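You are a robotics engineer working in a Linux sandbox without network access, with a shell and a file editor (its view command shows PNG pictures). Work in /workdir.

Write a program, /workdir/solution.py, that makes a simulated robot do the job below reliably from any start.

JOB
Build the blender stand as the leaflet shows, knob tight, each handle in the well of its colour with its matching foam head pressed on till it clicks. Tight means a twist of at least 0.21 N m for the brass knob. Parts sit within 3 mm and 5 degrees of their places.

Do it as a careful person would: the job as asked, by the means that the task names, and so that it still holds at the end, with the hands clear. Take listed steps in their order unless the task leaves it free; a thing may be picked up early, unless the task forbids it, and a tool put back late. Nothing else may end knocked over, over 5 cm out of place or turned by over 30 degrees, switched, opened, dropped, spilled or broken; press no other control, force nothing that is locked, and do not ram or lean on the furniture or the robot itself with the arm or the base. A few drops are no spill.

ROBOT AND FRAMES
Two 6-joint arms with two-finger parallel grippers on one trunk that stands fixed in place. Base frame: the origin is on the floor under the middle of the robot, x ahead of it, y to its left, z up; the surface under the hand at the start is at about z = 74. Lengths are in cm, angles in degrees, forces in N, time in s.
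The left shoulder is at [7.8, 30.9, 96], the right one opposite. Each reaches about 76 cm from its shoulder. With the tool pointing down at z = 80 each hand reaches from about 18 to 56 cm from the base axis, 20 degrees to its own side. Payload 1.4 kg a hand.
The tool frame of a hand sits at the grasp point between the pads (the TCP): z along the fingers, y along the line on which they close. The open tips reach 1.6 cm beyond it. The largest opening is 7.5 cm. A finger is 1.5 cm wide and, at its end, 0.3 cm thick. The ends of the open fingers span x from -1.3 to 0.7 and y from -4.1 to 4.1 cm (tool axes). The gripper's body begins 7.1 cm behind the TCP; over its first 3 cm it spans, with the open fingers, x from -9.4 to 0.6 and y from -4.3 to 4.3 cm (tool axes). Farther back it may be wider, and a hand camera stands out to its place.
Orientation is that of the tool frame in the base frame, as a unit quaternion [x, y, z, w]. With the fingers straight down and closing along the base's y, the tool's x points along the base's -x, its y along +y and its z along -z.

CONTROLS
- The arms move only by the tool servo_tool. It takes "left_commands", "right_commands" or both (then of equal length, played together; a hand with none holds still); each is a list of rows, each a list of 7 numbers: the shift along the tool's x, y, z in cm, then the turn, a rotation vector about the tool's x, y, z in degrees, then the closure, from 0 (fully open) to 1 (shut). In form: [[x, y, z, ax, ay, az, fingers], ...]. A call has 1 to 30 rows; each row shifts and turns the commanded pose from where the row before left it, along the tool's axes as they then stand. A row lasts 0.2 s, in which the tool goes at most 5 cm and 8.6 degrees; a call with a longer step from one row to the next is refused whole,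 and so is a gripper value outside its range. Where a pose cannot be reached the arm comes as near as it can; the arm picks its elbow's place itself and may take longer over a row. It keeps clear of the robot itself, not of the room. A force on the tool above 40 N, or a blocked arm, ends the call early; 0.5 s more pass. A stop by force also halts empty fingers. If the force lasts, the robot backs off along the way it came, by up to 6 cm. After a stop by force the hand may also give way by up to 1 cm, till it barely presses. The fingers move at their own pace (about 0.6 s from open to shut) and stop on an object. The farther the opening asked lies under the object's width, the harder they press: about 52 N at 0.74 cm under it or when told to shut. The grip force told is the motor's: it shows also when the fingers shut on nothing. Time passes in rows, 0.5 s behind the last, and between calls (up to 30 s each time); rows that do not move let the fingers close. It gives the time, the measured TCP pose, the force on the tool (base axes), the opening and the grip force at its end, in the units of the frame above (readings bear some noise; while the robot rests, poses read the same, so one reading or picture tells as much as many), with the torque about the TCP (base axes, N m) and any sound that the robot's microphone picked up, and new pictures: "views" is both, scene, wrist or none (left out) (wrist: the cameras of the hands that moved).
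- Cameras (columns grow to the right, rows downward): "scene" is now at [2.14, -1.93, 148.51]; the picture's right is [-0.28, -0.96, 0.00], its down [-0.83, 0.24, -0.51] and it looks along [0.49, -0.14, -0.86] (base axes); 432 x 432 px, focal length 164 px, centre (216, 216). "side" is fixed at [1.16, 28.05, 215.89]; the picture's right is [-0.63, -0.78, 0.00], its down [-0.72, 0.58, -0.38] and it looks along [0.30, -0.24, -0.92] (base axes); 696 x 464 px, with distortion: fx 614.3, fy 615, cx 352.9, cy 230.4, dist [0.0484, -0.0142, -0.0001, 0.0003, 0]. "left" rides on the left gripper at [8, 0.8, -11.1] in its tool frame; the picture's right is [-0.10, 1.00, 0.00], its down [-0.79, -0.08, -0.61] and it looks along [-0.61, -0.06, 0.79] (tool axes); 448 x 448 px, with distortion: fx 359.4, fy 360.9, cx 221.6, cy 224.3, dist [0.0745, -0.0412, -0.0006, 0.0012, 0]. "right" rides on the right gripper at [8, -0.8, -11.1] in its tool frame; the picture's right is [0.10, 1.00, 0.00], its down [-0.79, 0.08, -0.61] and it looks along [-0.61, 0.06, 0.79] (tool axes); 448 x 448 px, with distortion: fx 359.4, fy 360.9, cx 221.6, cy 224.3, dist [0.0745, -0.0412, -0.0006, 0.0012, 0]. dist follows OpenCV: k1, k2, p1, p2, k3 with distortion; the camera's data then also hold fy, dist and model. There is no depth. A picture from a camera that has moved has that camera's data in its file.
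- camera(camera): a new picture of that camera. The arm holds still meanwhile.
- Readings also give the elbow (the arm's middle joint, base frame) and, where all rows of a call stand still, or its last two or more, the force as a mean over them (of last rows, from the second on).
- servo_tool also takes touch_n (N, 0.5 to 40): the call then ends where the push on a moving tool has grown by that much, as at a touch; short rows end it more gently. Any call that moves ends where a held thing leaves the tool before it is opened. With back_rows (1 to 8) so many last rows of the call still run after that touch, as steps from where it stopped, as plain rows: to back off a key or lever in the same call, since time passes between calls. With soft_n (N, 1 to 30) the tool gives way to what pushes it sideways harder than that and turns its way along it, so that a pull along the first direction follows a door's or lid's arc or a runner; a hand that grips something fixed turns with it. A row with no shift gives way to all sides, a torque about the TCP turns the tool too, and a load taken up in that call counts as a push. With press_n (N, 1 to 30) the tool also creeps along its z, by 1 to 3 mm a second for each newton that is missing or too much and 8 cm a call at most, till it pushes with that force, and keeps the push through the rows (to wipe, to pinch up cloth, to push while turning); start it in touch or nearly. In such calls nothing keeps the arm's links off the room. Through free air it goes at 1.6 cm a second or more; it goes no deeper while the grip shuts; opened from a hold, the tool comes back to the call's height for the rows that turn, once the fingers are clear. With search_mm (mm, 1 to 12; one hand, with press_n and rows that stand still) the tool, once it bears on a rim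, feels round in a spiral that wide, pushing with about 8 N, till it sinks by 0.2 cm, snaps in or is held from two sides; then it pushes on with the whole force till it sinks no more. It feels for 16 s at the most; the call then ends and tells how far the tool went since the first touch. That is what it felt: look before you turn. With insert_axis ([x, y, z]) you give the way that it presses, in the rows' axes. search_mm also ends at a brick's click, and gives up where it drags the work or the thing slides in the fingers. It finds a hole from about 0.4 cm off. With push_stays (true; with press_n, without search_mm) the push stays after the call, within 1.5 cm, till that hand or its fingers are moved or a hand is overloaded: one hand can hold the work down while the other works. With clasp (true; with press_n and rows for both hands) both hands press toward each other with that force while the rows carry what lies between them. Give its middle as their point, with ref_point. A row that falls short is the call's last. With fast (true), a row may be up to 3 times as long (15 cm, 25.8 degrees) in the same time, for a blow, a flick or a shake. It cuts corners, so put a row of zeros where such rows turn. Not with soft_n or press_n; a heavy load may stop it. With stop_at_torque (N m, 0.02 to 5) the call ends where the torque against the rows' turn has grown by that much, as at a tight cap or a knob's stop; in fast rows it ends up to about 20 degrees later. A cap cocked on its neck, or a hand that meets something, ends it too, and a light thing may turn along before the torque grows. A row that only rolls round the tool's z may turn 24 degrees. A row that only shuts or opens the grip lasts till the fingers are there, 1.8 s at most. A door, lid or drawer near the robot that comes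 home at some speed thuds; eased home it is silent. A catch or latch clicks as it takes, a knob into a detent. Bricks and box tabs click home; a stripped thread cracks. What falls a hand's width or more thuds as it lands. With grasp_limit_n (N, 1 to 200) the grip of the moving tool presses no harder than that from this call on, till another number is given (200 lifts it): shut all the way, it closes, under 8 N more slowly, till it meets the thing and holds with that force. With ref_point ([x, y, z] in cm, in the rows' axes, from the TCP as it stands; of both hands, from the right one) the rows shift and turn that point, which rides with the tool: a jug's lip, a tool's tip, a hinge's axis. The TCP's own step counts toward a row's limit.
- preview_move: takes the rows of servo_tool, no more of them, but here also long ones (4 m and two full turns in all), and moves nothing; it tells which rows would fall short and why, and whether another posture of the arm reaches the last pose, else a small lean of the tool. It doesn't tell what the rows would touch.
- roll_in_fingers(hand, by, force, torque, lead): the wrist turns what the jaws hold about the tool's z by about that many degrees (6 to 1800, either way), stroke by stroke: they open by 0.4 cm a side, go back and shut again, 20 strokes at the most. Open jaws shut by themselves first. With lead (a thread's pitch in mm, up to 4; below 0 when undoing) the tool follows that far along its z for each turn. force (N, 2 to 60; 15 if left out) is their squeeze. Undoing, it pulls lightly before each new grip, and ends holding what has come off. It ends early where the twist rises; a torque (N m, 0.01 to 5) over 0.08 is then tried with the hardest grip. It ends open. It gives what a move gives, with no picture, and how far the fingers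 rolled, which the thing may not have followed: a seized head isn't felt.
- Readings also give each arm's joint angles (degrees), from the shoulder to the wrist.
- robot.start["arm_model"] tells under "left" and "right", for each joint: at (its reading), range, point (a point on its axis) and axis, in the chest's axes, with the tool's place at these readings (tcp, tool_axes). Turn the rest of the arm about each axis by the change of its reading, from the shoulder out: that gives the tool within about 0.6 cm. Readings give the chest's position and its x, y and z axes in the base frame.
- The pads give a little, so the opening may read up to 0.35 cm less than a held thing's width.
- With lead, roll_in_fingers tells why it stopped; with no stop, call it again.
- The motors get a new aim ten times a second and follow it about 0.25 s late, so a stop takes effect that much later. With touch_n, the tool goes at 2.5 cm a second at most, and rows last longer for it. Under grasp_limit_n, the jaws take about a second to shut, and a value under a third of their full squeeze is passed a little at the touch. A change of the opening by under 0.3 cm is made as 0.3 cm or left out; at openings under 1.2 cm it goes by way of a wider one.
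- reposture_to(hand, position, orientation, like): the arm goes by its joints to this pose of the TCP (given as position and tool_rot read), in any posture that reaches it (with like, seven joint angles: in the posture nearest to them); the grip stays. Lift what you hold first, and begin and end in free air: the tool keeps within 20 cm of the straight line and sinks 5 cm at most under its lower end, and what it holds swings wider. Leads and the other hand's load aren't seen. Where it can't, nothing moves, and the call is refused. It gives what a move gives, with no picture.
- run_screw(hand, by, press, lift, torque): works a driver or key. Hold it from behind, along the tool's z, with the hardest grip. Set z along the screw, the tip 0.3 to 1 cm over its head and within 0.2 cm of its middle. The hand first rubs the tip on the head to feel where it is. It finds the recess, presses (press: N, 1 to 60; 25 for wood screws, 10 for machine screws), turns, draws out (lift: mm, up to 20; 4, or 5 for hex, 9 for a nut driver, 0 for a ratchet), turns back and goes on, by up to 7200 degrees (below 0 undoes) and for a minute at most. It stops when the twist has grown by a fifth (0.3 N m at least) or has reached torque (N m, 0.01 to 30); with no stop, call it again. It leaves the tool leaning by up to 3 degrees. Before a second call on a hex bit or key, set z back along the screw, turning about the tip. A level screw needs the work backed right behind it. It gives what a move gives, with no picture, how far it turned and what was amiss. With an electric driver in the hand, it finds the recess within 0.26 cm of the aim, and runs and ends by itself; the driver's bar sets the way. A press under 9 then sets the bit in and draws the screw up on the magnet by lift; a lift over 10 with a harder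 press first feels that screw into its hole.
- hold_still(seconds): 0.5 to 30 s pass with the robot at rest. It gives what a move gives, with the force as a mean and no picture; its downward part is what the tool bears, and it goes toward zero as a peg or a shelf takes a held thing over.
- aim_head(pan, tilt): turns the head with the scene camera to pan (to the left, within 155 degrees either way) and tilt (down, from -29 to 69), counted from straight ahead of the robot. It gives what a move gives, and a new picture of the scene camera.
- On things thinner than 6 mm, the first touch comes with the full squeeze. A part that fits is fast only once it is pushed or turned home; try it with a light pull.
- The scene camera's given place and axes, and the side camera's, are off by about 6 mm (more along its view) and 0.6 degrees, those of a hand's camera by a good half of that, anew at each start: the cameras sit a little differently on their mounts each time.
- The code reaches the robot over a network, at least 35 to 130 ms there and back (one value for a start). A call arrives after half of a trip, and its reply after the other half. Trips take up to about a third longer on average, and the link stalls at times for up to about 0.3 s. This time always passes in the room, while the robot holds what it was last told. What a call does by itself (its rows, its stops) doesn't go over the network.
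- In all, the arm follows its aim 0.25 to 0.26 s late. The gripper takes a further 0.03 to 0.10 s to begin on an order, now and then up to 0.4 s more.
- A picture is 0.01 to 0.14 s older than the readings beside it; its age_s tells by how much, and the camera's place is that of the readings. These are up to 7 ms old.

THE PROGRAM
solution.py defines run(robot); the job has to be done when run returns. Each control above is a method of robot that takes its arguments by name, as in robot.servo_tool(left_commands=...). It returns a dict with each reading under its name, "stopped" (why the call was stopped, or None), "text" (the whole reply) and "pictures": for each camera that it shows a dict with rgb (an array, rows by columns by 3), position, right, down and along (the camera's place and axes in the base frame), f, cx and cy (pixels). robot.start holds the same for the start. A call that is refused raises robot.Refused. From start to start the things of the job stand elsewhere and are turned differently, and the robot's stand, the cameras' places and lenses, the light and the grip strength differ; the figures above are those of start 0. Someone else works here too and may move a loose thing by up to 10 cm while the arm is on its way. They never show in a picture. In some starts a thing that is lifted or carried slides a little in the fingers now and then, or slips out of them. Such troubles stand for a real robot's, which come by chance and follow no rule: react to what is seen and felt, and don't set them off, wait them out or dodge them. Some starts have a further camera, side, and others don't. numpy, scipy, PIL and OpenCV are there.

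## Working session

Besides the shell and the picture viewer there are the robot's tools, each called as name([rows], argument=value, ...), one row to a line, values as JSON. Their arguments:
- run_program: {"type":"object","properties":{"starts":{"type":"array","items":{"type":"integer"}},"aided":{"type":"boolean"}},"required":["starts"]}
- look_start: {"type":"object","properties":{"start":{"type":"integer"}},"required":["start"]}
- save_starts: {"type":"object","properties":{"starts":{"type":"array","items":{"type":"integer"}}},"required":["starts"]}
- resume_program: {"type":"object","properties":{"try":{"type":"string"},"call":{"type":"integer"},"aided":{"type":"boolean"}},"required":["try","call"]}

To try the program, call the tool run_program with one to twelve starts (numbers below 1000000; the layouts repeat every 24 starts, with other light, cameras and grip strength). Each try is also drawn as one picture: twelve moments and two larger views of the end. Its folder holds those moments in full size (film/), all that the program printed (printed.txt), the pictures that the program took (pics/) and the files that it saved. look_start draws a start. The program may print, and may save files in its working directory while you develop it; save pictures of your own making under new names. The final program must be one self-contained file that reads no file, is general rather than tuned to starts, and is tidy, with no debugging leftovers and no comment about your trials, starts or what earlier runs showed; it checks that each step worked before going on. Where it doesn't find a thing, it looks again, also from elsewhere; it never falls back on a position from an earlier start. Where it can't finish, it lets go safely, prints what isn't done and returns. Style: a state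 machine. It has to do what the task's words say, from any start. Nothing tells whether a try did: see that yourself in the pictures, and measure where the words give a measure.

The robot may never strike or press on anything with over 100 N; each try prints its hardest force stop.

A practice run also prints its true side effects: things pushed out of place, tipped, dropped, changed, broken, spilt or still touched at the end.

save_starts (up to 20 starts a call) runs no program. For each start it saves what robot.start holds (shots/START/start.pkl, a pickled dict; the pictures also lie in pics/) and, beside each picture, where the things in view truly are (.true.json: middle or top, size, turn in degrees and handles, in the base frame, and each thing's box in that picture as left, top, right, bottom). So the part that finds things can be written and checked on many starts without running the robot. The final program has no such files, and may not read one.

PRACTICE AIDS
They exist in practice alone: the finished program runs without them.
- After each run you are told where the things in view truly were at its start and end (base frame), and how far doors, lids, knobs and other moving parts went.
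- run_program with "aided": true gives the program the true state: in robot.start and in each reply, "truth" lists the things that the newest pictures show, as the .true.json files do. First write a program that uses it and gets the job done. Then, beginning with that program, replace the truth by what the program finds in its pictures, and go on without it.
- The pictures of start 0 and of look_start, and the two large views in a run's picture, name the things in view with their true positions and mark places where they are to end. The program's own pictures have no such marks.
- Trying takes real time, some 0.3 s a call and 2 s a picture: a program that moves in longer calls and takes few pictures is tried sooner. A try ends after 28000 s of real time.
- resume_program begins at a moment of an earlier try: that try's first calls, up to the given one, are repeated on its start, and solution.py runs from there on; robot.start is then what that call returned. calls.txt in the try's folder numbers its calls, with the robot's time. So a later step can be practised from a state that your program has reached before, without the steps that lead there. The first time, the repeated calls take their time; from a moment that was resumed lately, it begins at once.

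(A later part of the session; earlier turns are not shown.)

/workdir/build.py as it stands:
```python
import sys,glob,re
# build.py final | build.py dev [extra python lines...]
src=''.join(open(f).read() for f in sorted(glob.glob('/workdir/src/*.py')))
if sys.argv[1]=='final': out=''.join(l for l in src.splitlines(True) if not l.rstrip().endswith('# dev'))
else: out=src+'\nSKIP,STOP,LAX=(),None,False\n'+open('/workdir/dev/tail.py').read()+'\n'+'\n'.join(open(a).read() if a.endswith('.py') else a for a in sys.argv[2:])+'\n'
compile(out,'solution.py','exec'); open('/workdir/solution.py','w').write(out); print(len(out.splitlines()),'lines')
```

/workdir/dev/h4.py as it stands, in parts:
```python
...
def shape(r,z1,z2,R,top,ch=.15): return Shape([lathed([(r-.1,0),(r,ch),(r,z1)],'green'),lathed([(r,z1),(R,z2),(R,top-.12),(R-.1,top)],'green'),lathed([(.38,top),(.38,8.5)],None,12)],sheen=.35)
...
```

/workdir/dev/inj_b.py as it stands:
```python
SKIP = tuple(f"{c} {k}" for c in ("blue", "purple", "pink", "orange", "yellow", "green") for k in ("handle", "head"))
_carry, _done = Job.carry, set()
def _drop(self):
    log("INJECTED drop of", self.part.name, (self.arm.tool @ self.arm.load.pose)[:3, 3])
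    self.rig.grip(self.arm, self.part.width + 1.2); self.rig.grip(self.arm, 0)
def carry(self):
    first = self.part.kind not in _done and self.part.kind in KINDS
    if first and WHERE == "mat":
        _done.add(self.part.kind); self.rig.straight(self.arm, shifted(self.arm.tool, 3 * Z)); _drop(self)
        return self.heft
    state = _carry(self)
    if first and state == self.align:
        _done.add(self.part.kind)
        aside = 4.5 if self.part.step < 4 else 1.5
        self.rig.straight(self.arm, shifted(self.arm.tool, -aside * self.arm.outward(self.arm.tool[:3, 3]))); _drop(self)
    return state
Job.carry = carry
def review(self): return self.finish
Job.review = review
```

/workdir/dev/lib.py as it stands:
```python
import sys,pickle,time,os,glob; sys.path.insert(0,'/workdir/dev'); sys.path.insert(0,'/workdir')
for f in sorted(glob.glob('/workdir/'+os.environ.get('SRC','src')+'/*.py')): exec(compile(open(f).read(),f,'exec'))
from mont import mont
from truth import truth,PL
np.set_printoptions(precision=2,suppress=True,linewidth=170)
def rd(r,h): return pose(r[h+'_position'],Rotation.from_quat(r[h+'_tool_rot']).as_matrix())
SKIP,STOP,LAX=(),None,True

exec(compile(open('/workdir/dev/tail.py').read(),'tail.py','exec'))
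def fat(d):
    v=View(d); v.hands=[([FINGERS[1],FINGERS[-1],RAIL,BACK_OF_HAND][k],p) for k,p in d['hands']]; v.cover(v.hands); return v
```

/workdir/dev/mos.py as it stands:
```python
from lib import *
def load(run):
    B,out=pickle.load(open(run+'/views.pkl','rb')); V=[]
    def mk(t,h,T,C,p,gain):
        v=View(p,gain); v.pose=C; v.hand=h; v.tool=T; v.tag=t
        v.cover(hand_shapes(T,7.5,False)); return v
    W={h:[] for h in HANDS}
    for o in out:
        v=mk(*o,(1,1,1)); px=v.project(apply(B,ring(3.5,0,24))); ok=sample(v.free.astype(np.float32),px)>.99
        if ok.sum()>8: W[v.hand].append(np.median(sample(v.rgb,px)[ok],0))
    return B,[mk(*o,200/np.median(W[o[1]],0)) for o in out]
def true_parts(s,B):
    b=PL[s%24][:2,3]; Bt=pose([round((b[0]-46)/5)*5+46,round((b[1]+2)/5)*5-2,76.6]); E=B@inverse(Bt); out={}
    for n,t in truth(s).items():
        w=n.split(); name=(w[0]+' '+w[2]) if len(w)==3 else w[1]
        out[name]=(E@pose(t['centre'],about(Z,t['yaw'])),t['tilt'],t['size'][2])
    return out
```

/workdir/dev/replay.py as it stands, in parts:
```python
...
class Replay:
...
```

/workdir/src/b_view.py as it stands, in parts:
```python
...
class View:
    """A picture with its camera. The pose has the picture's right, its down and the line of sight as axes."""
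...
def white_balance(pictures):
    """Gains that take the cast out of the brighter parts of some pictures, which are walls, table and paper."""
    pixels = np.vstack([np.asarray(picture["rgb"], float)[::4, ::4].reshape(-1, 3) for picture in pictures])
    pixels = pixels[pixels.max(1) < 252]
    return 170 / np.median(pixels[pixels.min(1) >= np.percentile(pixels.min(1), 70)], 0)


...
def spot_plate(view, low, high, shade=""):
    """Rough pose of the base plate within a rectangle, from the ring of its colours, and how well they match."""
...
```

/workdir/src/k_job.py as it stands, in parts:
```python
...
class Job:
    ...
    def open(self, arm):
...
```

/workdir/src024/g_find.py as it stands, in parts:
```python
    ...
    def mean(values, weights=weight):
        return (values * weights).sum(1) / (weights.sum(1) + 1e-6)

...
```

save_starts(starts=[240,241,242,243,244,245,246,247,248,249,250,251,252,253,254,255,256,257,258,259])

```text
shots/240: start.pkl, pics/000_scene.true.json, pics/000_right.true.json, pics/000_left.true.json, pics/000_side.true.json
shots/241: start.pkl, pics/000_scene.true.json, pics/000_right.true.json, pics/000_left.true.json, pics/000_side.true.json
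shots/242: start.pkl, pics/000_scene.true.json, pics/000_right.true.json, pics/000_left.true.json, pics/000_side.true.json
shots/243: start.pkl, pics/000_scene.true.json, pics/000_right.true.json, pics/000_left.true.json, pics/000_side.true.json
shots/244: start.pkl, pics/000_scene.true.json, pics/000_right.true.json, pics/000_left.true.json, pics/000_side.true.json
shots/245: start.pkl, pics/000_scene.true.json, pics/000_right.true.json, pics/000_left.true.json, pics/000_side.true.json
shots/246: start.pkl, pics/000_scene.true.json, pics/000_right.true.json, pics/000_left.true.json, pics/000_side.true.json
shots/247: start.pkl, pics/000_scene.true.json, pics/000_right.true.json, pics/000_left.true.json, pics/000_side.true.json
shots/248: start.pkl, pics/000_scene.true.json, pics/000_right.true.json, pics/000_left.true.json, pics/000_side.true.json
shots/249: start.pkl, pics/000_scene.true.json, pics/000_right.true.json, pics/000_left.true.json, pics/000_side.true.json
shots/250: start.pkl, pics/000_scene.true.json, pics/000_right.true.json, pics/000_left.true.json, pics/000_side.true.json
shots/251: start.pkl, pics/000_scene.true.json, pics/000_right.true.json, pics/000_left.true.json, pics/000_side.true.json
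shots/252: start.pkl, pics/000_scene.true.json, pics/000_right.true.json, pics/000_left.true.json, pics/000_side.true.json
shots/253: start.pkl, pics/000_scene.true.json, pics/000_right.true.json, pics/000_left.true.json, pics/000_side.true.json
shots/254: start.pkl, pics/000_scene.true.json, pics/000_right.true.json, pics/000_left.true.json, pics/000_side.true.json
shots/255: start.pkl, pics/000_scene.true.json, pics/000_right.true.json, pics/000_left.true.json, pics/000_side.true.json
shots/256: start.pkl, pics/000_scene.true.json, pics/000_right.true.json, pics/000_left.true.json, pics/000_side.true.json
shots/257: start.pkl, pics/000_scene.true.json, pics/000_right.true.json, pics/000_left.true.json, pics/000_side.true.json
shots/258: start.pkl, pics/000_scene.true.json, pics/000_right.true.json, pics/000_left.true.json, pics/000_side.true.json
shots/259: start.pkl, pics/000_scene.true.json, pics/000_right.true.json, pics/000_left.true.json, pics/000_side.true.json
```

save_starts(starts=[260,261,262,263,264,265,266,267,268,269,270,271,272,273,274,275,276,277,278,279])

```text
shots/260: start.pkl, pics/000_scene.true.json, pics/000_right.true.json, pics/000_left.true.json, pics/000_side.true.json
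shots/261: start.pkl, pics/000_scene.true.json, pics/000_right.true.json, pics/000_left.true.json, pics/000_side.true.json
shots/262: start.pkl, pics/000_scene.true.json, pics/000_right.true.json, pics/000_left.true.json, pics/000_side.true.json
shots/263: start.pkl, pics/000_scene.true.json, pics/000_right.true.json, pics/000_left.true.json, pics/000_side.true.json
shots/264: start.pkl, pics/000_scene.true.json, pics/000_right.true.json, pics/000_left.true.json, pics/000_side.true.json
shots/265: start.pkl, pics/000_scene.true.json, pics/000_right.true.json, pics/000_left.true.json, pics/000_side.true.json
shots/266: start.pkl, pics/000_scene.true.json, pics/000_right.true.json, pics/000_left.true.json, pics/000_side.true.json
shots/267: start.pkl, pics/000_scene.true.json, pics/000_right.true.json, pics/000_left.true.json, pics/000_side.true.json
shots/268: start.pkl, pics/000_scene.true.json, pics/000_right.true.json, pics/000_left.true.json, pics/000_side.true.json
shots/269: start.pkl, pics/000_scene.true.json, pics/000_right.true.json, pics/000_left.true.json, pics/000_side.true.json
shots/270: start.pkl, pics/000_scene.true.json, pics/000_right.true.json, pics/000_left.true.json, pics/000_side.true.json
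shots/271: start.pkl, pics/000_scene.true.json, pics/000_right.true.json, pics/000_left.true.json, pics/000_side.true.json
shots/272: start.pkl, pics/000_scene.true.json, pics/000_right.true.json, pics/000_left.true.json, pics/000_side.true.json
shots/273: start.pkl, pics/000_scene.true.json, pics/000_right.true.json, pics/000_left.true.json, pics/000_side.true.json
shots/274: start.pkl, pics/000_scene.true.json, pics/000_right.true.json, pics/000_left.true.json, pics/000_side.true.json
shots/275: start.pkl, pics/000_scene.true.json, pics/000_right.true.json, pics/000_left.true.json, pics/000_side.true.json
shots/276: start.pkl, pics/000_scene.true.json, pics/000_right.true.json, pics/000_left.true.json, pics/000_side.true.json
shots/277: start.pkl, pics/000_scene.true.json, pics/000_right.true.json, pics/000_left.true.json, pics/000_side.true.json
shots/278: start.pkl, pics/000_scene.true.json, pics/000_right.true.json, pics/000_left.true.json, pics/000_side.true.json
shots/279: start.pkl, pics/000_scene.true.json, pics/000_right.true.json, pics/000_left.true.json, pics/000_side.true.json
```

```bash
cd /workdir/dev && cat > t65.py <<'EOF'
"""camera quality of saved starts and of runs"""
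from replay import *
def stats(p):
    rgb=np.asarray(p['rgb']); g=rgb.astype(np.float32).mean(2); gain=white_balance([p])
    hf=g-cv2.medianBlur(g,3); smooth=cv2.GaussianBlur(g,(0,0),2); flat=np.hypot(*np.gradient(smooth))<0.4
    noise=(g-smooth)[flat&(smooth<90)].std() if (flat&(smooth<90)).sum()>500 else np.nan
    e1=np.hypot(*np.gradient(cv2.GaussianBlur(g,(0,0),0.5))); e2=np.hypot(*np.gradient(smooth)); top=e2>np.percentile(e2,99.5)
    return dict(cast=gain[2]/gain[0],green=np.sqrt(gain[0]*gain[2])/gain[1],dark=np.percentile(g,25),bright=np.percentile(g,97),noise=noise,sharp=e1[top].mean()/e2[top].mean(),f=p['f'],size=rgb.shape[0])
rows={}
for d in sorted(glob.glob('/workdir/shots/2[0-9][0-9]')):
    S=pickle.load(open(d+'/start.pkl','rb')); rows[int(d[-3:])]={c:stats(S['pictures'][c]) for c in ('scene','left','right')}
done={}
for run in sorted(glob.glob('/workdir/runs/02[234]_start*')):
    S=Replay(run).start; done[int(run.split('start')[1])]={c:stats(S['pictures'][c]) for c in ('scene','left','right')}
for cams in (('scene',),('left','right')):
    print(cams)
    for k in ('cast','green','dark','bright','noise','sharp','f','size'):
        a=sorted((r[c][k],n,c[0]) for n,r in rows.items() for c in cams if np.isfinite(r[c][k])); b=sorted((r[c][k],n) for n,r in done.items() for c in cams if np.isfinite(r[c][k]))
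        print('  %-6s run so far %.2f(%d)..%.2f(%d)   low'%(k,*b[0],*b[-1]),' '.join('%.2f:%d%s'%x for x in a[:3]),' high',' '.join('%.2f:%d%s'%x for x in a[-3:]))
sc=[]
for n in rows:
    p=pickle.load(open('/workdir/shots/%d/start.pkl'%n,'rb'))['pictures']['scene']; P,s=spot_plate(View(p,white_balance([p])),(25,-35),(75,35),'faint ')
    sc.append((round(s,1),n,round(float(np.linalg.norm(P[:2,3]-PL[n%24][:2,3])),1)))
print(sorted(sc))
EOF
timeout 550 python t65.py 2>&1 | cut -c1-1800
```

```text
('scene',)
  cast   run so far 0.95(90)..1.34(110)   low 0.94:219s 0.95:254s 0.96:272s  high 1.18:200s 1.19:236s 1.20:248s
  green  run so far 0.99(93)..1.03(85)   low 0.96:272s 0.99:268s 0.99:275s  high 1.03:227s 1.03:274s 1.04:220s
  dark   run so far 38.00(114)..78.00(80)   low 35.00:209s 36.33:275s 37.00:224s  high 69.00:268s 69.67:279s 75.00:258s
  bright run so far 133.67(109)..255.00(80)   low 150.67:233s 152.67:200s 153.67:244s  high 244.67:211s 247.00:279s 254.67:258s
  noise  run so far 0.87(85)..2.29(77)   low 0.85:274s 0.93:211s 1.00:218s  high 2.51:246s 2.51:245s 2.52:227s
  sharp  run so far 1.93(107)..2.42(100)   low 1.96:274s 1.99:262s 2.00:247s  high 2.45:260s 2.52:233s 2.62:227s
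  f      run so far 162.50(100)..218.20(91)   low 161.70:243s 162.10:252s 162.90:240s  high 223.70:209s 224.10:211s 224.30:269s
  size   run so far 432.00(77)..432.00(118)   low 432.00:200s 432.00:201s 432.00:202s  high 432.00:277s 432.00:278s 432.00:279s
('left', 'right')
  cast   run so far 0.96(77)..1.39(96)   low 0.94:229l 0.97:258l 0.98:219l  high 1.38:274l 1.48:220r 1.93:205l
  green  run so far 0.92(104)..1.04(110)   low 0.96:218r 0.96:200r 0.97:205l  high 1.05:263l 1.07:242r 1.08:237r
  dark   run so far 24.67(95)..48.00(107)   low 20.67:203l 21.33:247l 22.67:209l  high 48.67:257l 48.67:273l 51.67:211r
  bright run so far 150.33(85)..238.00(107)   low 145.33:203l 155.33:202r 157.00:247l  high 247.33:273l 252.67:211r 253.00:262r
  noise  run so far 0.81(118)..2.27(96)   low 0.83:202r 0.84:245r 0.84:219l  high 2.41:276l 2.59:267l 2.68:221r
  sharp  run so far 1.65(110)..2.41(81)   low 1.61:272r 1.63:219l 1.65:248r  high 2.38:234l 2.41:253r 2.42:221r
  f      run so far 359.40(77)..359.40(118)   low 359.40:200l 359.40:200r 359.40:201l  high 359.40:278r 359.40:279l 359.40:279r
  size   run so far 448.00(77)..448.00(118)   low 448.00:200l 448.00:200r 448.00:201l  high 448.00:278r 448.00:279l 448.00:279r
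[(3.6, 278, 0.4), (3.8, 275, 1.1), (4.0, 265, 2.0), (4.2, 254, 1.1), (4.3, 236, 0.8), (4.4, 226, 2.0), (4.4, 274, 1.3), (4.6, 214, 0.4), (4.7, 230, 1.2), (4.7, 238, 2.0), (4.8, 204, 0.8), (4.9, 222, 1.4), (4.9, 260, 2.0), (5.0, 242, 1.2), (5.0, 247, 0.9), (5.1, 215, 0.9), (5.2, 217, 2.0), (5.2, 218, 0.9), (5.2, 223, 2.9), (5.2, 279, 0.8), (5.3, 212, 0.0), (5.3, 271, 2.0), (5.4, 262, 0.9), (5.5, 211, 1.3), (5.5, 276, 2.2), (5.7, 243, 1.3), (5.9, 225, 0.4), (6.0, 255, 1.4), (6.1, 258, 0.4), (6.1, 267, 1.3), (6.1, 270, 2.5), (6.2, 251, 0.6), (6.2, 252, 1.3), (6.2, 259, 0.6), (6.3, 241, 1.4), (6.3, 268, 2.0), (6.3, 272, 0.0), (6.4, 206, 0.9), (6.4, 228, 0.9), (6.4, 231, 2.0), (6.5, 203, 2.0), (6.5, 220, 1.6), (6.5, 249, 0.6), (6.5, 263, 0.4), (6.6, 235, 1.3), (6.6, 248, 0.9), (6.7, 209, 0.9), (6.7, 224, 0.4), (6.7, 266, 2.0), (6.9, 207, 2.2), (7.0, 200, 1.6), (7.0, 216, 0.9), (7.0, 237, 2.3), (7.0, 240, 0.6), (7.0, 273, 1.1), (7.2, 201, 0.9), (7.2, 245, 0.0), (7.2, 246, 0.4), (7.2, 261, 0.0), (7.3, 202, 0.8), (7.3, 213, 1.3), (7.3, 232, 2.5), (7.3, 244, 0.8), (7.3, 256, 0.9), (7.3, 264, 1.2), (7.3, 269, 2.2), (7.4, 208, 1.1), (7.4, 219, 2.0), (7.4, 234, 2.0), (7.4, 253, 0.6), (7.4, 257, 0.9), (7.4, 277, 1.6), (7.5, 205, 1.3), (7.5, 210, 2.0), (7.5, 221, 0.4), (7.5, 227, 1.4), (7.5, 229, 0.8), (7.5, 233, 1.6), (7.5, 239, 1.3), (7.5, 250, 0.4)]
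```

```bash
cd /workdir && timeout 300 python dev/mock.py 14 2>&1 | tail -2; rm -rf src025; cp -r src src025; python build.py dev 'WHERE, KINDS = "mat", ("spacer", "disc", "sleeve", "knob", "handle", "head")' dev/inj_b.py
```

```text
Not done: spacer, disc, sleeve, knob, teal handle, blue handle, purple handle, pink handle, red handle, orange handle, yellow handle, green handle, teal head, blue head, purple head, pink head, red head, orange head, yellow head, green head.
sim 1056.4000000000701 calls 715 cpu 37.83461022377014
2650 lines
```

```bash
cd /workdir && grep -m5 -A8 "Trouble\|CRASH" /tmp/mock14.txt | head -30; sed -n 1,100p dev/mock.py | cut -c1-220
```

```text
   0 PRINT Trouble: the hands' cameras don't see enough of the base plate.
   0 -- recover 
   0 -- survey 
   0 PRINT Trouble: the hands' cameras don't see enough of the base plate.
   0 -- recover 
   0 -- survey 
   0 PRINT Trouble: the hands' cameras don't see enough of the base plate.
   0 -- recover 
   0 -- survey 
   0 PRINT Trouble: the hands' cameras don't see enough of the base plate.
   0 -- recover 
   0 -- survey 
   0 PRINT Trouble: the hands' cameras don't see enough of the base plate.
   0 -- recover 
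   0 -- survey 
   0 PRINT Trouble: the hands' cameras don't see enough of the base plate.
   0 -- recover 
   0 -- survey 
   0 PRINT Trouble: the hands' cameras don't see enough of the base plate.
   0 -- recover 
   0 -- survey 
# kinematic mock: exercises the motion/state code with perfect vision
import mos, lib
from mos import *
import random
G=lib.__dict__
s=int(sys.argv[1]); random.seed(s); FAIL=float(sys.argv[2]) if len(sys.argv)>2 else 0
start=pickle.load(open('/workdir/shots/%d/start.pkl'%s,'rb'))
class Robot:
    class Refused(Exception): pass
    def __init__(s):
        s.start=start; s.kin={h:Kinematics(h,start['arm_model'][h]) for h in HANDS}
        s.cmd={h:rd(start,h) for h in HANDS}; s.gap={h:7.5 for h in HANDS}; s.t=0; s.job=None; s.tq=0; s.n=0; s.miss=0
    def reply(s,views=False,stopped=None,text=''):
        r={'stopped':stopped,'text':text,'t':s.t,'pictures':{}}
        for h in HANDS:
            T=s.cmd[h].copy(); F=np.array([0,0,1.5]); j=s.job; tq=0
            if j and j.fitter and j.arm.hand==h and j.arm.load:
                z=(T@j.arm.load.pose)[2,3]-j.fitter.place[2,3]
                floor=0.6-min(s.tq,2150)/3600 if j.part.kind=='knob' else 0.3 if j.part.kind=='head' and not getattr(j.part,'snapped',0) else 0
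                if s.miss and np.linalg.norm((T@j.arm.load.pose)[:2,3]-j.fitter.place[:2,3])<1: floor=j.part.entry
                if z<floor:
                    T[2,3]+=floor-z; F[2]+=17*(floor-z)
                    if j.part.kind=='head' and F[2]>11 and floor<0.4 and floor>0: j.part.snapped=1; r['text']+=' sound: snap'
                if z>j.part.entry+0.6: s.miss=random.random()<FAIL
                if j.part.kind=='knob' and s.tq>2100: tq=0.5
            q,m=s.kin[h].solve(T)
            if m<-2.2: r['text']+=' out of reach'
            a=np.zeros(7); a[[0,1,3,4,5,6]]=q*s.kin[h].sign+[0,0,0,0,90,0]
            r.update({h+'_joint angles':a,h+'_position':T[:3,3],h+'_tool_rot':Rotation.from_matrix(T[:3,:3]).as_quat(),h+'_finger_gap':s.gap[h],h+'_wrist_force':F,h+'_ft_torque':[0,0,0.08+tq]})
            if views: r['pictures'][h]=start['pictures'][h]
        return r
    def aim_head(s,**k): r=s.reply(); r['pictures']['scene']=start['pictures']['scene']; return r
    def reposture_to(s,hand,position,orientation,like): s.cmd[hand]=pose(position,Rotation.from_quat(orientation).as_matrix()); return s.reply()
    def servo_tool(s,views=None,stop_at_torque=None,**k):
        s.n+=1; stopped=None
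        for h in HANDS:
            rows=k.get(h+'_commands')
            if not rows: continue
            assert len(rows)<=30
            for row in rows:
                assert np.linalg.norm(row[:3])<=5 and np.linalg.norm(row[3:6])<=8.6 and 0<=row[6]<=1
                old=s.cmd[h]; s.cmd[h]=nudged(old,np.array(row[:6])); s.t+=0.2
                s.gap[h]=7.5*(1-row[6]) if row[6]<1 else s.job.part.width-0.1
                if row[6]==1 and s.job.part.kind=='knob' and s.job.fitter and s.job.fitter.rise()<2:
                    s.tq-=turn_of(s.cmd[h][:3,:3]@old[:3,:3].T)[2]
                    if stop_at_torque and s.tq>2102: stopped='torque'; break
        s.t+=0.6
        return s.reply(views,stopped)
b0=PL[s][:2,3]; B=pose([round((b0[0]-46)/5)*5+46,round((b0[1]+2)/5)*5-2,76.6])
def take_stock(b,views):
    b.clutter=[]; b.mat=np.array([[-21.5,-34],[12.8,34]]); b.leaflet=B@pose([16.5,0,-2.6],about(Y,30))
    for n,(T,tilt,h) in true_parts(s,B).items():
        if n not in b.parts: continue
        p=b.parts[n]; R_=T[:3,:3]@about(Y,tilt if tilt>35 else 0); p.pose=pose(T[:3,3]-R_[:,2]*p.height/2,R_)
    for p in b.parts.values():
        if p.pose is None: p.pose=pose(Planner(rob.job.rig,b).free_spots(p)[0])
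def fit(sights,shape,start,pivot,sigma,spans=0,slack=0.05,guess=0):
    assert len(np.ones(len(sights))*slack)==len(sights)
    return Fit(start,1.0,200,np.eye(6)*1e-4)
G.update(take_stock=take_stock,fit=fit,spot_plate=lambda *a:(B,8),sight_plate=lambda *a:None,calibrate=lambda *a:B,
  likeness=lambda v,p,f,a:np.ones(len(f)),keyed=lambda bench_,p,pl,v:pl,bore_seen=lambda *a:True,
  polish=lambda b,v,p,f,a,s:(1,f,a),search_at=lambda b,v,p,seed,sl:(1,p.pose[:3,3],p.pose[:3,2]) if p.pose is not None else (1,seed,Z))
Arm.push=lambda a,f,q: np.linalg.solve(a.kinematics.slopes(q,PAD)[1],[0,0,-f/17,0,0,0])
DEV['file']=open('/tmp/mock%d.txt'%s,'w')
rob=Robot(); job=Job(rob); rob.job=job
G['print']=lambda *a,**k: __builtins__.print(*a,**k) if k else (log('PRINT',*a),__builtins__.print(*a))
t0=time.time(); job.run(); __builtins__.print('sim',rob.t,'calls',rob.n,'cpu',time.time()-t0)
if len(sys.argv)>3: exec(open(sys.argv[3]).read())
```

```bash
cd /workdir && sed -i 's/sight_plate=lambda \*a:None/sight_plate=lambda *a:(1,1)/' dev/mock.py && timeout 300 python dev/mock.py 14 2>&1 | tail -2
```

```text
Not done: sleeve, knob, teal handle, blue handle, purple handle, pink handle, red handle, orange handle, yellow handle, green handle, teal head, blue head, purple head, pink head, red head, orange head, yellow head, green head.
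sim 339.7999999999941 calls 218 cpu 77.12573575973511
```

run_program(starts=[272,258,110])

```text
start 272: the program ran to its end; ended at 269 s after 125 calls; force stops 0; side effects: none; picture: runs/029_start272/film.png
truly, at the start (base frame, cm): thick spacer middle [73.4, 17.0, 76.5], turned -78.0 degrees; holed disc middle [69.3, -28.3, 76.0], turned 0.0 degrees; slim sleeve middle [62.9, 15.7, 76.8], turned -177.0 degrees; red blender handle middle [42.0, 25.6, 79.0], turned 67.0 degrees; orange blender handle middle [41.7, 17.2, 79.0], turned 92.0 degrees; yellow blender handle middle [52.3, 13.6, 79.0], turned -6.0 degrees; green blender handle middle [48.8, 19.9, 79.0], turned 150.0 degrees; teal blender handle middle [50.3, 29.1, 79.0], turned 64.0 degrees; blue blender handle middle [43.7, 7.3, 79.0], turned 132.0 degrees; purple blender handle middle [43.0, -8.2, 79.0], turned -121.0 degrees; pink blender handle middle [72.5, 25.4, 79.0], turned -87.0 degrees; brass knob middle [68.0, 10.9, 75.8], turned 73.0 degrees; red foam head middle [43.3, 1.3, 75.9], turned -3.0 degrees; orange foam head middle [46.1, -26.5, 75.9], turned 18.0 degrees; yellow foam head middle [57.4, -17.2, 75.9], turned 99.0 degrees; green foam head middle [55.8, -27.0, 75.9], turned -99.0 degrees
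truly, at the end (base frame, cm): thick spacer middle [75.7, 13.4, 75.4], turned -179.0 degrees; holed disc middle [69.3, -28.3, 76.0], turned 0.0 degrees; slim sleeve middle [62.9, 15.7, 76.8], turned -177.0 degrees; red blender handle middle [42.0, 25.6, 79.0], turned 67.0 degrees; orange blender handle middle [41.7, 17.2, 79.0], turned 92.0 degrees; yellow blender handle middle [52.3, 13.6, 79.0], turned -6.0 degrees; green blender handle middle [48.8, 19.9, 79.0], turned 150.0 degrees; teal blender handle middle [50.3, 29.1, 79.0], turned 64.0 degrees; blue blender handle middle [43.7, 7.3, 79.0], turned 132.0 degrees; purple blender handle middle [43.0, -8.2, 79.0], turned -121.0 degrees; pink blender handle middle [72.5, 25.4, 79.0], turned -87.0 degrees; brass knob middle [68.0, 10.9, 75.8], turned 73.0 degrees; red foam head middle [43.3, 1.3, 75.9], turned -4.0 degrees; orange foam head middle [46.1, -26.5, 75.9], turned 18.0 degrees; yellow foam head middle [57.4, -17.2, 75.9], turned 99.0 degrees; green foam head middle [55.8, -27.0, 75.9], turned -99.0 degrees

start 258: the program ran to its end; ended at 1718 s after 858 calls; force stops 0; side effects: stand teal on the floor; picture: runs/029_start258/film.png
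truly, at the start (base frame, cm): thick spacer middle [47.4, 14.9, 76.5], turned 1.0 degrees; holed disc middle [46.4, -20.2, 76.0], turned 0.0 degrees; slim sleeve middle [58.0, 16.0, 76.8], turned 15.0 degrees; red blender handle middle [57.8, 21.0, 79.0], turned 100.0 degrees; orange blender handle middle [25.5, 29.8, 79.0], turned -84.0 degrees; yellow blender handle middle [29.3, 6.2, 79.0], turned -54.0 degrees; green blender handle middle [50.4, 27.0, 79.0], turned -128.0 degrees; teal blender handle middle [26.1, 23.8, 79.0], turned 170.0 degrees; blue blender handle middle [40.0, 12.2, 79.0], turned -90.0 degrees; purple blender handle middle [45.1, 27.0, 79.0], turned -115.0 degrees; pink blender handle middle [46.7, 19.5, 79.0], turned -31.0 degrees; brass knob middle [51.8, 12.8, 75.8], turned -178.0 degrees; red foam head middle [35.6, -32.0, 75.9], turned 32.0 degrees; orange foam head middle [24.5, -36.9, 75.6], turned -31.0 degrees; yellow foam head middle [23.8, -11.4, 75.6], turned 111.0 degrees; green foam head middle [33.1, -26.8, 75.9], turned 94.0 degrees
truly, at the end (base frame, cm): thick spacer middle [46.0, -2.0, 78.3], turned -91.0 degrees; holed disc middle [46.1, -2.1, 81.2], turned -3.0 degrees; slim sleeve middle [46.0, -2.1, 84.4], turned -93.0 degrees; red blender handle middle [39.9, -1.8, 80.2], turned 67.0 degrees; orange blender handle middle [25.5, 29.8, 79.0], turned -85.0 degrees; yellow blender handle middle [29.3, 6.2, 79.0], turned -54.0 degrees; green blender handle middle [50.4, 27.0, 79.0], turned -128.0 degrees; teal blender handle middle [27.5, 22.4, 1.1], turned -113.0 degrees; blue blender handle middle [40.0, 12.3, 79.0], turned -90.0 degrees; purple blender handle middle [45.1, 27.0, 79.0], turned -115.0 degrees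; pink blender handle middle [46.7, 19.5, 79.0], turned -31.0 degrees; brass knob middle [46.1, -2.0, 87.4], turned 150.0 degrees; red foam head middle [35.6, -32.0, 75.9], turned 32.0 degrees; orange foam head middle [24.5, -36.9, 75.6], turned -32.0 degrees; yellow foam head middle [23.8, -11.4, 75.6], turned 111.0 degrees; green foam head middle [33.1, -26.8, 75.9], turned 94.0 degrees

start 110: the program ran to its end; ended at 925 s after 536 calls; force stops 0; side effects: none; picture: runs/029_start110/film.png
truly, at the start (base frame, cm): thick spacer middle [41.7, 20.6, 76.5], turned -33.0 degrees; holed disc middle [56.8, -22.4, 76.0], turned -74.0 degrees; slim sleeve middle [66.2, 2.8, 75.1], turned -76.0 degrees; red blender handle middle [52.4, 25.9, 79.0], turned -9.0 degrees; orange blender handle middle [30.8, 19.4, 79.0], turned -72.0 degrees; yellow blender handle middle [35.1, 6.9, 79.0], turned -48.0 degrees; green blender handle middle [41.4, 29.8, 79.0], turned 27.0 degrees; teal blender handle middle [64.9, 10.0, 78.2], turned -55.0 degrees; blue blender handle middle [47.1, 12.5, 79.0], turned 64.0 degrees; purple blender handle middle [47.4, 27.3, 79.0], turned 139.0 degrees; pink blender handle middle [51.5, 19.8, 79.0], turned 66.0 degrees; brass knob middle [53.4, 14.1, 75.8], turned -158.0 degrees; red foam head middle [33.3, -5.9, 75.9], turned -96.0 degrees; orange foam head middle [50.9, -36.7, 75.7], turned 178.0 degrees; yellow foam head middle [55.5, -35.6, 75.9], turned 136.0 degrees; green foam head middle [36.2, -19.3, 75.9], turned -176.0 degrees
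truly, at the end (base frame, cm): thick spacer middle [51.0, -2.0, 78.3], turned -89.0 degrees; holed disc middle [51.0, -2.0, 81.2], turned -90.0 degrees; slim sleeve middle [32.5, 3.4, 76.8], turned 97.0 degrees; red blender handle middle [52.4, 25.9, 79.0], turned -9.0 degrees; orange blender handle middle [30.8, 19.4, 79.0], turned -72.0 degrees; yellow blender handle middle [35.1, 6.9, 79.0], turned -48.0 degrees; green blender handle middle [41.4, 29.8, 79.0], turned 27.0 degrees; teal blender handle middle [67.5, 13.0, 75.1], turned 161.0 degrees; blue blender handle middle [47.1, 12.5, 79.0], turned 64.0 degrees; purple blender handle middle [47.4, 27.3, 79.0], turned 139.0 degrees; pink blender handle middle [51.5, 19.8, 79.0], turned 66.0 degrees; brass knob middle [53.2, 14.0, 75.8], turned -158.0 degrees; red foam head middle [33.3, -5.9, 75.9], turned -96.0 degrees; orange foam head middle [50.9, -36.7, 75.7], turned 177.0 degrees; yellow foam head middle [55.5, -35.6, 75.9], turned 136.0 degrees; green foam head middle [36.2, -19.3, 75.9], turned -176.0 degrees
```

```bash
cd /workdir; ls -d runs/02[4-9]* runs/03* 2>/dev/null; grep "PRINT" /tmp/mock14.txt | cut -c1-120 | uniq -c | head; for s in 272 258 110; do echo == $s; grep "PRINT\|CRASH\|INJECT\|TEXT\|seek\|inspect" runs/029_start$s/log.txt | cut -c1-170; done
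```

```text
runs/024_start106
runs/024_start110
runs/029_start110
runs/029_start258
runs/029_start272
     10    0 PRINT Trouble: no way to take the sleeve.
      1    0 PRINT Not done: sleeve, knob, teal handle, blue handle, purple handle, pink handle, red handle, orange handle, yell
== 272
  59 inspect spacer [73.17 16.89 74.77] slope 0.02 yaw 11.69 share 0.96 85 like 0.87 [0.01 0.02 0.01] [1.82 1.83 1.83]
  74 INJECTED drop of spacer [73.24 16.09 82.94]
  77 PRINT Trouble: the spacer isn't in the hand as it should be.
  84 seek 0.88 [75.07 15.10 75.79] 81.23
  88 inspect spacer [75.31 14.36 75.16] slope 87.90 yaw -0.09 share 0.85 67 like 0.87 [87.69 87.90 35.01 50.55 88.43 35.67] [1.58 1.61 0.82 1.25 1.61 0.79]
  88 PRINT Trouble: no way to take the spacer.
  92 inspect spacer [75.28 14.75 75.38] slope 87.90 yaw -2.34 share 0.86 75 like 0.85 [87.90 79.87 36.95 79.73 79.67 30.22] [1.61 1.47 0.80 1.47 1.49 0.78]
  92 PRINT Trouble: no way to take the spacer.
  96 inspect spacer [75.23 14.83 75.41] slope 88.23 yaw -1.78 share 0.87 76 like 0.86 [87.20 88.23 35.37 57.47 82.37 31.98] [1.60 1.64 0.86 1.28 1.56 0.87]
  96 PRINT Trouble: no way to take the spacer.
 100 inspect spacer [75.28 14.84 75.38] slope 87.79 yaw -2.31 share 0.89 77 like 0.85 [87.79 79.10 28.81 79.11 83.03 22.09] [1.64 1.52 0.80 1.57 1.55 0.68]
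 100 PRINT Trouble: no way to take the spacer.
 104 inspect spacer [75.21 14.82 75.43] slope 87.76 yaw -2.15 share 0.83 72 like 0.85 [87.76 82.55 32.60 59.27 79.08 18.05] [1.58 1.43 0.74 1.27 1.51 0.67]
 104 PRINT Trouble: no way to take the spacer.
 108 inspect spacer [75.27 14.81 75.36] slope 87.97 yaw -1.89 share 0.84 72 like 0.87 [87.76 87.97 24.51 59.42 88.17 0.00] [1.58 1.61 0.71 1.31 1.58 0.78]
 108 PRINT Trouble: no way to take the spacer.
 112 inspect spacer [75.23 14.74 75.42] slope 87.72 yaw -2.52 share 0.87 75 like 0.86 [87.40 82.31 28.69 58.18 87.72 26.30] [1.60 1.47 0.78 1.32 1.63 0.79]
 112 PRINT Trouble: no way to take the spacer.
 116 inspect spacer [75.23 14.85 75.40] slope 87.33 yaw -2.47 share 0.86 75 like 0.86 [87.33 87.60 33.09 79.18 82.96 29.88] [1.62 1.59 0.88 1.56 1.48 0.80]
 116 PRINT Trouble: no way to take the spacer.
 120 inspect spacer [75.27 14.94 75.39] slope 87.61 yaw -2.15 share 0.86 75 like 0.86 [87.67 88.28 27.46 79.49 87.61 37.21] [1.62 1.61 0.82 1.51 1.62 0.70]
 120 PRINT Trouble: no way to take the spacer.
 124 inspect spacer [75.25 14.79 75.42] slope 87.48 yaw -2.38 share 0.87 75 like 0.84 [87.48 82.27 34.15 79.13 87.72 15.98] [1.61 1.46 0.83 1.49 1.59 0.70]
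 124 PRINT Trouble: no way to take the spacer.
 125 PRINT Not done: spacer, disc, sleeve, knob, teal handle, blue handle, purple handle, pink handle, red handle, orange handle, yellow handle, green handle, teal head, 
== 258
  59 inspect spacer [46.70 14.52 74.63] slope 0.02 yaw -0.06 share 0.81 64 like 0.78 [0.02 0.02 0.02 0.02 57.44 0.02] [1.57 1.59 1.59 1.59 0.67 1.56]
  71 INJECTED drop of spacer [46.38 14.40 82.56]
  74 PRINT Trouble: the spacer isn't in the hand as it should be.
  81 seek 0.86 [46.75 14.45 74.73] 0.00
  85 inspect spacer [46.49 14.54 74.69] slope 0.02 yaw 1.11 share 0.80 77 like 0.84 [0.02 0.02 0.02 62.11 72.38 0.02] [1.63 1.64 1.63 1.03 1.05 1.61]
 138 inspect disc [45.21 -20.98 74.78] slope 0.10 yaw -0.40 share 0.89 169 like 0.89 [0.10 0.10 0.10] [1.78 1.79 1.79]
 150 INJECTED drop of disc [44.98 -20.98 82.67]
 153 PRINT Trouble: the disc isn't in the hand as it should be.
 160 seek 0.93 [44.85 -21.27 74.95] 0.00
 164 inspect disc [44.98 -21.18 74.77] slope 1.86 yaw -0.12 share 0.95 176 like 0.88 [1.86 1.94 1.96] [1.73 1.72 1.73]
 215 inspect sleeve [57.21 16.73 75.13] slope 87.72 yaw -0.87 share 0.44 32 like 0.47 [86.96 89.27 0.01 63.29 87.72 24.80] [0.43 0.56 0.59 0.67 0.82 0.44]
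 221 seek 0.73 [57.32 15.66 74.51] 0.00
 225 inspect sleeve [57.27 15.45 74.64] slope 0.04 yaw 14.33 share 0.93 76 like 0.88 [0.04 0.04 0.04] [1.81 1.81 1.81]
 237 INJECTED drop of sleeve [57.25 15.48 82.49]
 240 PRINT Trouble: the sleeve isn't in the hand as it should be.
 247 seek 0.76 [57.24 15.65 74.88] 0.00
 251 inspect sleeve [57.29 15.44 74.74] slope 0.03 yaw 13.84 share 0.95 77 like 0.89 [0.03 0.03 0.03] [1.84 1.84 1.84]
 299 inspect knob [50.99 12.33 74.71] slope 0.00 yaw -0.00 share 0.90 162 like 0.82 [0.00 0.00 0.00] [1.72 1.71 1.72]
 311 INJECTED drop of knob [50.63 12.52 82.32]
 314 PRINT Trouble: the knob isn't in the hand as it should be.
 321 seek 0.94 [50.99 12.46 74.72] 0.00
 325 inspect knob [50.78 12.52 74.73] slope 0.00 yaw 0.00 share 0.91 165 like 0.87 [0.00 0.00 0.00] [1.77 1.77 1.78]
 481    TEXT stopped in row 11 (left hand): the torque grew by the amount asked; the commanded pose is now the measured one [stopped in row 11 (left hand): the torque gre
 530 inspect teal handle [25.32 23.58 74.95] slope 0.01 yaw 0.00 share 0.89 102 like 0.66 [0.01 0.01 0.01 41.59 63.95 0.01] [1.53 1.52 1.55 0.90 0.82 1.53]
 544 INJECTED drop of teal handle [25.77 23.95 83.08]
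 545    TEXT None [heard: thud, thud, thud, thud]
 547 PRINT Trouble: the teal handle isn't in the hand as it should be.
 584 seek 0.38 [46.78 50.02 73.85] 0.00
 589 inspect teal handle [46.99 48.75 74.90] slope 38.23 yaw -5.64 share 0.48 68 like 0.31 [0.01 13.65 0.00 38.23 90.16 0.00] [0.59 0.61 0.69 0.69 0.68 0.67]
 589 seek 0.38 [67.84 47.85 75.16] 89.81
 593 inspect teal handle [67.39 51.18 79.60] slope 128.00 yaw -17.21 share 0.25 24 like 0.35 [94.10 87.66 5.52 51.76 128.00 14.16] [0.20 0.36 0.11 0.45 0.50 0.20]
 593 seek 0.38 [57.79 36.36 73.85] 0.00
 597 inspect teal handle [58.50 36.15 74.99] slope 51.23 yaw -12.06 share 0.43 51 like 0.41 [0.00 15.84 4.43 51.23 94.25 0.00] [0.31 0.66 0.41 0.74 0.69 0.57]
 597 seek 0.34 [50.63 43.86 73.93] 0.00
 601 inspect teal handle [50.71 43.84 74.62] slope 82.07 yaw 15.82 share 0.52 65 like 0.35 [0.00 0.00 0.00 44.57 82.07 0.00] [0.51 0.56 0.55 0.58 0.78 0.77]
 601 PRINT Trouble: the teal handle is nowhere to be seen.
 636 seek 0.40 [47.06 50.56 73.87] 0.00
 641 inspect teal handle [51.97 58.61 74.44] slope 84.25 yaw -25.29 share 0.53 66 like 0.47 [0.01 21.86 0.00 55.26 84.25 0.00] [0.71 0.67 0.66 0.61 0.89 0.78]
 641 seek 0.37 [57.89 36.43 73.85] 0.00
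 645 inspect teal handle [59.45 36.42 74.57] slope 46.91 yaw -7.69 share 0.44 52 like 0.41 [0.00 29.94 8.23 46.91 106.12 0.00] [0.28 0.55 0.40 0.76 0.71 0.60]
 645 seek 0.36 [68.70 48.82 74.70] 83.41
 649 inspect teal handle [71.99 49.94 76.23] slope 94.34 yaw 35.51 share 0.15 22 like 0.34 [73.24 94.84 0.00 48.66 94.34 5.98] [0.10 0.37 0.29 0.32 0.39 0.22]
 649 seek 0.35 [52.93 37.14 73.85] 0.00
 653 inspect teal handle [55.89 39.49 73.89] slope 0.01 yaw -0.00 share 0.44 47 like 0.22 [0.00 20.15 0.00 16.54 114.40 0.01] [0.55 0.31 0.48 0.61 0.54 0.66]
 653 PRINT Trouble: the teal handle is nowhere to be seen.
 688 seek 0.37 [57.92 36.57 73.85] 0.00
 693 inspect teal handle [57.60 36.31 76.61] slope 99.59 yaw -85.13 share 0.40 43 like 0.42 [0.00 16.68 3.91 31.71 99.59 0.00] [0.33 0.60 0.50 0.63 0.72 0.45]
 693 seek 0.36 [68.93 49.17 74.52] 82.47
 697 inspect teal handle [69.59 54.80 75.57] slope 55.49 yaw -15.08 share 0.26 29 like 0.31 [69.73 97.84 8.35 55.49 100.60 5.15] [0.18 0.43 0.23 0.48 0.43 0.23]
 697 seek 0.35 [53.03 37.20 73.85] 0.00
 701 inspect teal handle [56.08 38.20 74.06] slope 0.00 yaw -0.00 share 0.32 36 like 0.36 [5.61 21.10 0.00 43.46 109.78 0.00] [0.41 0.37 0.51 0.58 0.52 0.68]
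 701 seek 0.35 [50.44 43.98 73.85] 0.00
 705 inspect teal handle [51.31 42.08 75.80] slope 100.75 yaw 24.83 share 0.44 62 like 0.44 [0.00 6.25 0.00 49.52 100.75 0.00] [0.46 0.54 0.59 0.55 0.78 0.65]
 705 PRINT Trouble: the teal handle is nowhere to be seen.
 709 inspect red handle [57.26 20.56 74.67] slope 0.01 yaw 0.00 share 0.94 108 like 0.68 [0.01 0.01 0.01 29.38 67.70 0.01] [1.61 1.62 1.61 0.86 0.49 1.61]
 788 seek 0.39 [46.82 50.04 73.85] 0.00
 793 inspect teal handle [47.99 50.38 74.35] slope 0.00 yaw 0.00 share 0.41 47 like 0.33 [0.00 14.18 0.00 48.71 88.17 0.00] [0.52 0.59 0.69 0.61 0.65 0.74]
 793 seek 0.37 [57.83 36.56 73.85] 0.00
 797 inspect teal handle [57.17 36.46 75.48] slope 89.41 yaw -68.99 share 0.44 52 like 0.43 [7.94 14.84 10.28 65.10 89.41 0.00] [0.23 0.66 0.57 0.59 0.77 0.39]
 797 seek 0.37 [50.44 44.02 73.85] 0.00
 801 inspect teal handle [51.77 42.35 75.16] slope 90.22 yaw 30.56 share 0.40 60 like 0.39 [5.09 10.23 0.00 45.68 90.22 4.46] [0.41 0.51 0.54 0.58 0.69 0.60]
 801 seek 0.35 [68.34 48.98 75.38] 89.98
 805 inspect teal handle [68.07 51.57 75.14] slope 54.18 yaw -2.96 share 0.20 29 like 0.31 [87.67 110.59 0.00 54.18 87.62 0.00] [0.20 0.37 0.25 0.41 0.40 0.25]
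 805 PRINT Trouble: the teal handle is nowhere to be seen.
 840 seek 0.39 [46.78 50.01 73.85] 0.00
 845 inspect teal handle [47.00 48.40 74.77] slope 43.62 yaw -8.27 share 0.47 66 like 0.31 [0.01 12.52 0.00 43.62 96.31 0.01] [0.54 0.60 0.60 0.67 0.56 0.67]
 845 seek 0.37 [57.79 36.45 73.88] 0.00
 849 inspect teal handle [57.61 36.19 76.15] slope 96.57 yaw -79.26 share 0.36 40 like 0.44 [0.00 17.39 0.00 47.51 96.57 1.84] [0.34 0.59 0.54 0.68 0.70 0.36]
 849 seek 0.35 [68.33 48.70 75.00] 86.37
 853 inspect teal handle [71.14 50.60 76.67] slope 103.39 yaw 28.78 share 0.19 25 like 0.34 [90.90 90.08 0.00 52.93 103.39 6.73] [0.26 0.36 0.24 0.32 0.42 0.19]
 853 seek 0.34 [52.59 37.49 73.97] 0.00
 857 inspect teal handle [56.37 38.49 73.96] slope 0.00 yaw 0.00 share 0.35 38 like 0.35 [0.00 32.55 0.00 51.35 114.12 0.00] [0.48 0.49 0.45 0.63 0.58 0.69]
 857 PRINT Trouble: the teal handle is nowhere to be seen.
 858 PRINT Not done: teal handle, teal head, blue head, purple head, pink head, red head, orange head, yellow head, green head.
== 110
  59 inspect spacer [42.95 19.98 74.83] slope 0.05 yaw -34.08 share 0.69 64 like 0.62 [0.04 0.05 0.04 3.22 74.27 0.05] [1.30 1.31 1.30 0.86 0.69 1.31]
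  71 INJECTED drop of spacer [42.69 19.98 82.91]
  74 PRINT Trouble: the spacer isn't in the hand as it should be.
  81 seek 0.64 [42.64 19.96 74.65] 0.00
  85 inspect spacer [42.68 20.02 74.88] slope 0.02 yaw -33.21 share 0.72 68 like 0.65 [0.02 0.02 0.02 0.02 68.90 0.02] [1.36 1.37 1.36 1.36 0.69 1.37]
 137 inspect disc [57.21 -23.49 74.75] slope 0.10 yaw 14.46 share 0.89 164 like 0.92 [0.10 0.10 0.09] [1.81 1.80 1.80]
 150 INJECTED drop of disc [56.94 -23.51 82.33]
 153 PRINT Trouble: the disc isn't in the hand as it should be.
 160 seek 0.95 [56.93 -23.57 74.94] 0.00
 164 inspect disc [56.88 -23.52 74.75] slope 0.08 yaw 13.94 share 0.88 160 like 0.91 [0.08 0.08 0.08] [1.79 1.78 1.78]
 214 inspect sleeve [69.15 2.19 75.04] slope 89.31 yaw -79.87 share 0.87 69 like 0.90 [89.56 89.30 16.32 89.31 89.51 14.83] [1.64 1.64 0.81 1.67 1.66 0.75]
 226 INJECTED drop of sleeve [68.91 0.45 82.79]
 229 PRINT Trouble: the sleeve isn't in the hand as it should be.
 236 seek 0.86 [65.98 2.36 75.25] 87.79
 240 inspect sleeve [66.07 1.97 74.66] slope 81.94 yaw 45.75 share 0.83 67 like 0.85 [82.13 81.94 7.23 56.93 81.67 10.90] [1.57 1.57 0.91 1.15 1.57 1.11]
 261 inspect sleeve [65.11 2.61 74.92] slope 75.91 yaw 35.23 share 0.72 55 like 0.68 [82.77 79.51 8.71 51.74 75.91 14.19] [0.32 0.70 0.84 1.09 1.30 1.01]
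 267 seek 0.81 [65.74 2.61 75.25] 86.09
 271 inspect sleeve [65.98 1.95 74.94] slope 89.27 yaw 57.74 share 0.91 71 like 0.93 [89.04 89.27 13.72] [1.73 1.74 0.90]
 290 inspect sleeve [65.39 2.88 75.63] slope 50.41 yaw 13.20 share 0.43 22 like 0.57 [71.06 60.07 0.01 50.41 53.52 6.57] [0.48 0.75 0.89 0.90 0.64 0.82]
 296 seek 0.83 [65.61 2.54 75.27] 90.31
 300 inspect sleeve [66.02 2.05 74.76] slope 88.91 yaw 57.08 share 0.89 68 like 0.91 [88.91 88.42 7.29] [1.70 1.66 0.82]
 319 inspect sleeve [66.19 2.06 75.73] slope 68.04 yaw 88.81 share 0.48 29 like 0.63 [73.96 68.04 18.12 48.49 85.92 18.13] [0.33 1.01 0.94 0.88 0.84 0.92]
 325 seek 0.82 [65.65 2.47 75.00] 85.92
 329 inspect sleeve [69.32 0.00 74.70] slope 86.87 yaw 65.89 share 0.77 58 like 0.87 [86.87 84.99 13.38 85.05 85.62 16.13] [1.54 1.53 0.78 1.51 1.54 0.83]
 349 inspect sleeve [64.79 6.05 76.82] slope 78.81 yaw -9.92 share 0.48 43 like 0.60 [77.35 72.07 17.67 78.81 82.32 0.01] [0.31 0.91 0.88 0.98 0.94 0.77]
 355 seek 0.82 [65.60 2.78 75.25] 87.77
 359 inspect sleeve [65.81 2.19 74.75] slope 89.41 yaw 59.34 share 0.83 64 like 0.86 [89.46 88.78 14.75 85.89 89.41 13.00] [1.59 1.58 0.83 1.56 1.59 0.79]
 380 inspect sleeve [65.79 2.89 75.91] slope 65.08 yaw 23.94 share 0.56 34 like 0.63 [81.70 77.49 6.97 65.08 84.44 0.01] [0.36 0.73 0.45 1.09 0.98 0.63]
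 389 PRINT Trouble: the fingers missed the sleeve.
 394 inspect sleeve [65.12 2.78 74.84] slope 85.93 yaw 89.97 share 0.76 60 like 0.87 [75.17 85.93 0.00 82.19 88.16 16.62] [1.22 1.53 0.78 1.41 0.98 0.72]
 414 inspect sleeve [66.33 2.87 75.95] slope 71.51 yaw 143.64 share 0.54 36 like 0.68 [75.07 71.51 0.00 59.42 81.49 0.02] [0.24 1.12 0.50 0.87 0.77 0.84]
 420 seek 0.84 [65.28 2.95 74.95] 85.09
 424 inspect sleeve [68.98 2.13 74.99] slope 76.97 yaw 126.45 share 0.68 48 like 0.64 [76.97 77.09 0.01 82.75 77.22 15.55] [1.21 1.19 0.77 1.11 1.18 0.61]
 444 inspect sleeve [64.57 6.02 76.70] slope 82.13 yaw -6.58 share 0.40 36 like 0.56 [87.74 76.01 10.40 82.13 85.32 13.30] [0.15 0.73 0.49 0.87 0.74 0.68]
 450 seek 0.81 [65.24 3.04 74.97] 87.16
 454 inspect sleeve [64.76 2.97 75.06] slope 86.09 yaw 50.61 share 0.73 61 like 0.78 [85.34 86.09 0.01 87.51 86.56 10.33] [1.30 1.42 0.72 1.20 1.39 0.70]
 458 inspect knob [54.55 13.10 74.87] slope 0.00 yaw -0.00 share 0.93 158 like 0.67 [0.00 0.00 0.00 38.80 60.94 138.56 173.55 0.00] [1.59 1.60 1.60 1.07 1.16 1.18 1.24 1.
 470 INJECTED drop of knob [54.38 13.09 82.23]
 473 PRINT Trouble: the knob isn't in the hand as it should be.
 478 inspect sleeve [69.37 2.31 74.91] slope 89.68 yaw 84.63 share 0.76 58 like 0.88 [88.58 89.68 14.18 80.15 80.41 0.01] [1.54 1.54 0.74 1.49 1.46 0.83]
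 491 PRINT Trouble: the left arm fell short.
 493 PRINT Trouble: the left arm fell short.
 495 PRINT Trouble: the left arm fell short.
 497 PRINT Trouble: the left arm fell short.
 536 PRINT Not done: sleeve, knob, teal handle, blue handle, purple handle, pink handle, red handle, orange handle, yellow handle, green handle, teal head, blue head, pur
```

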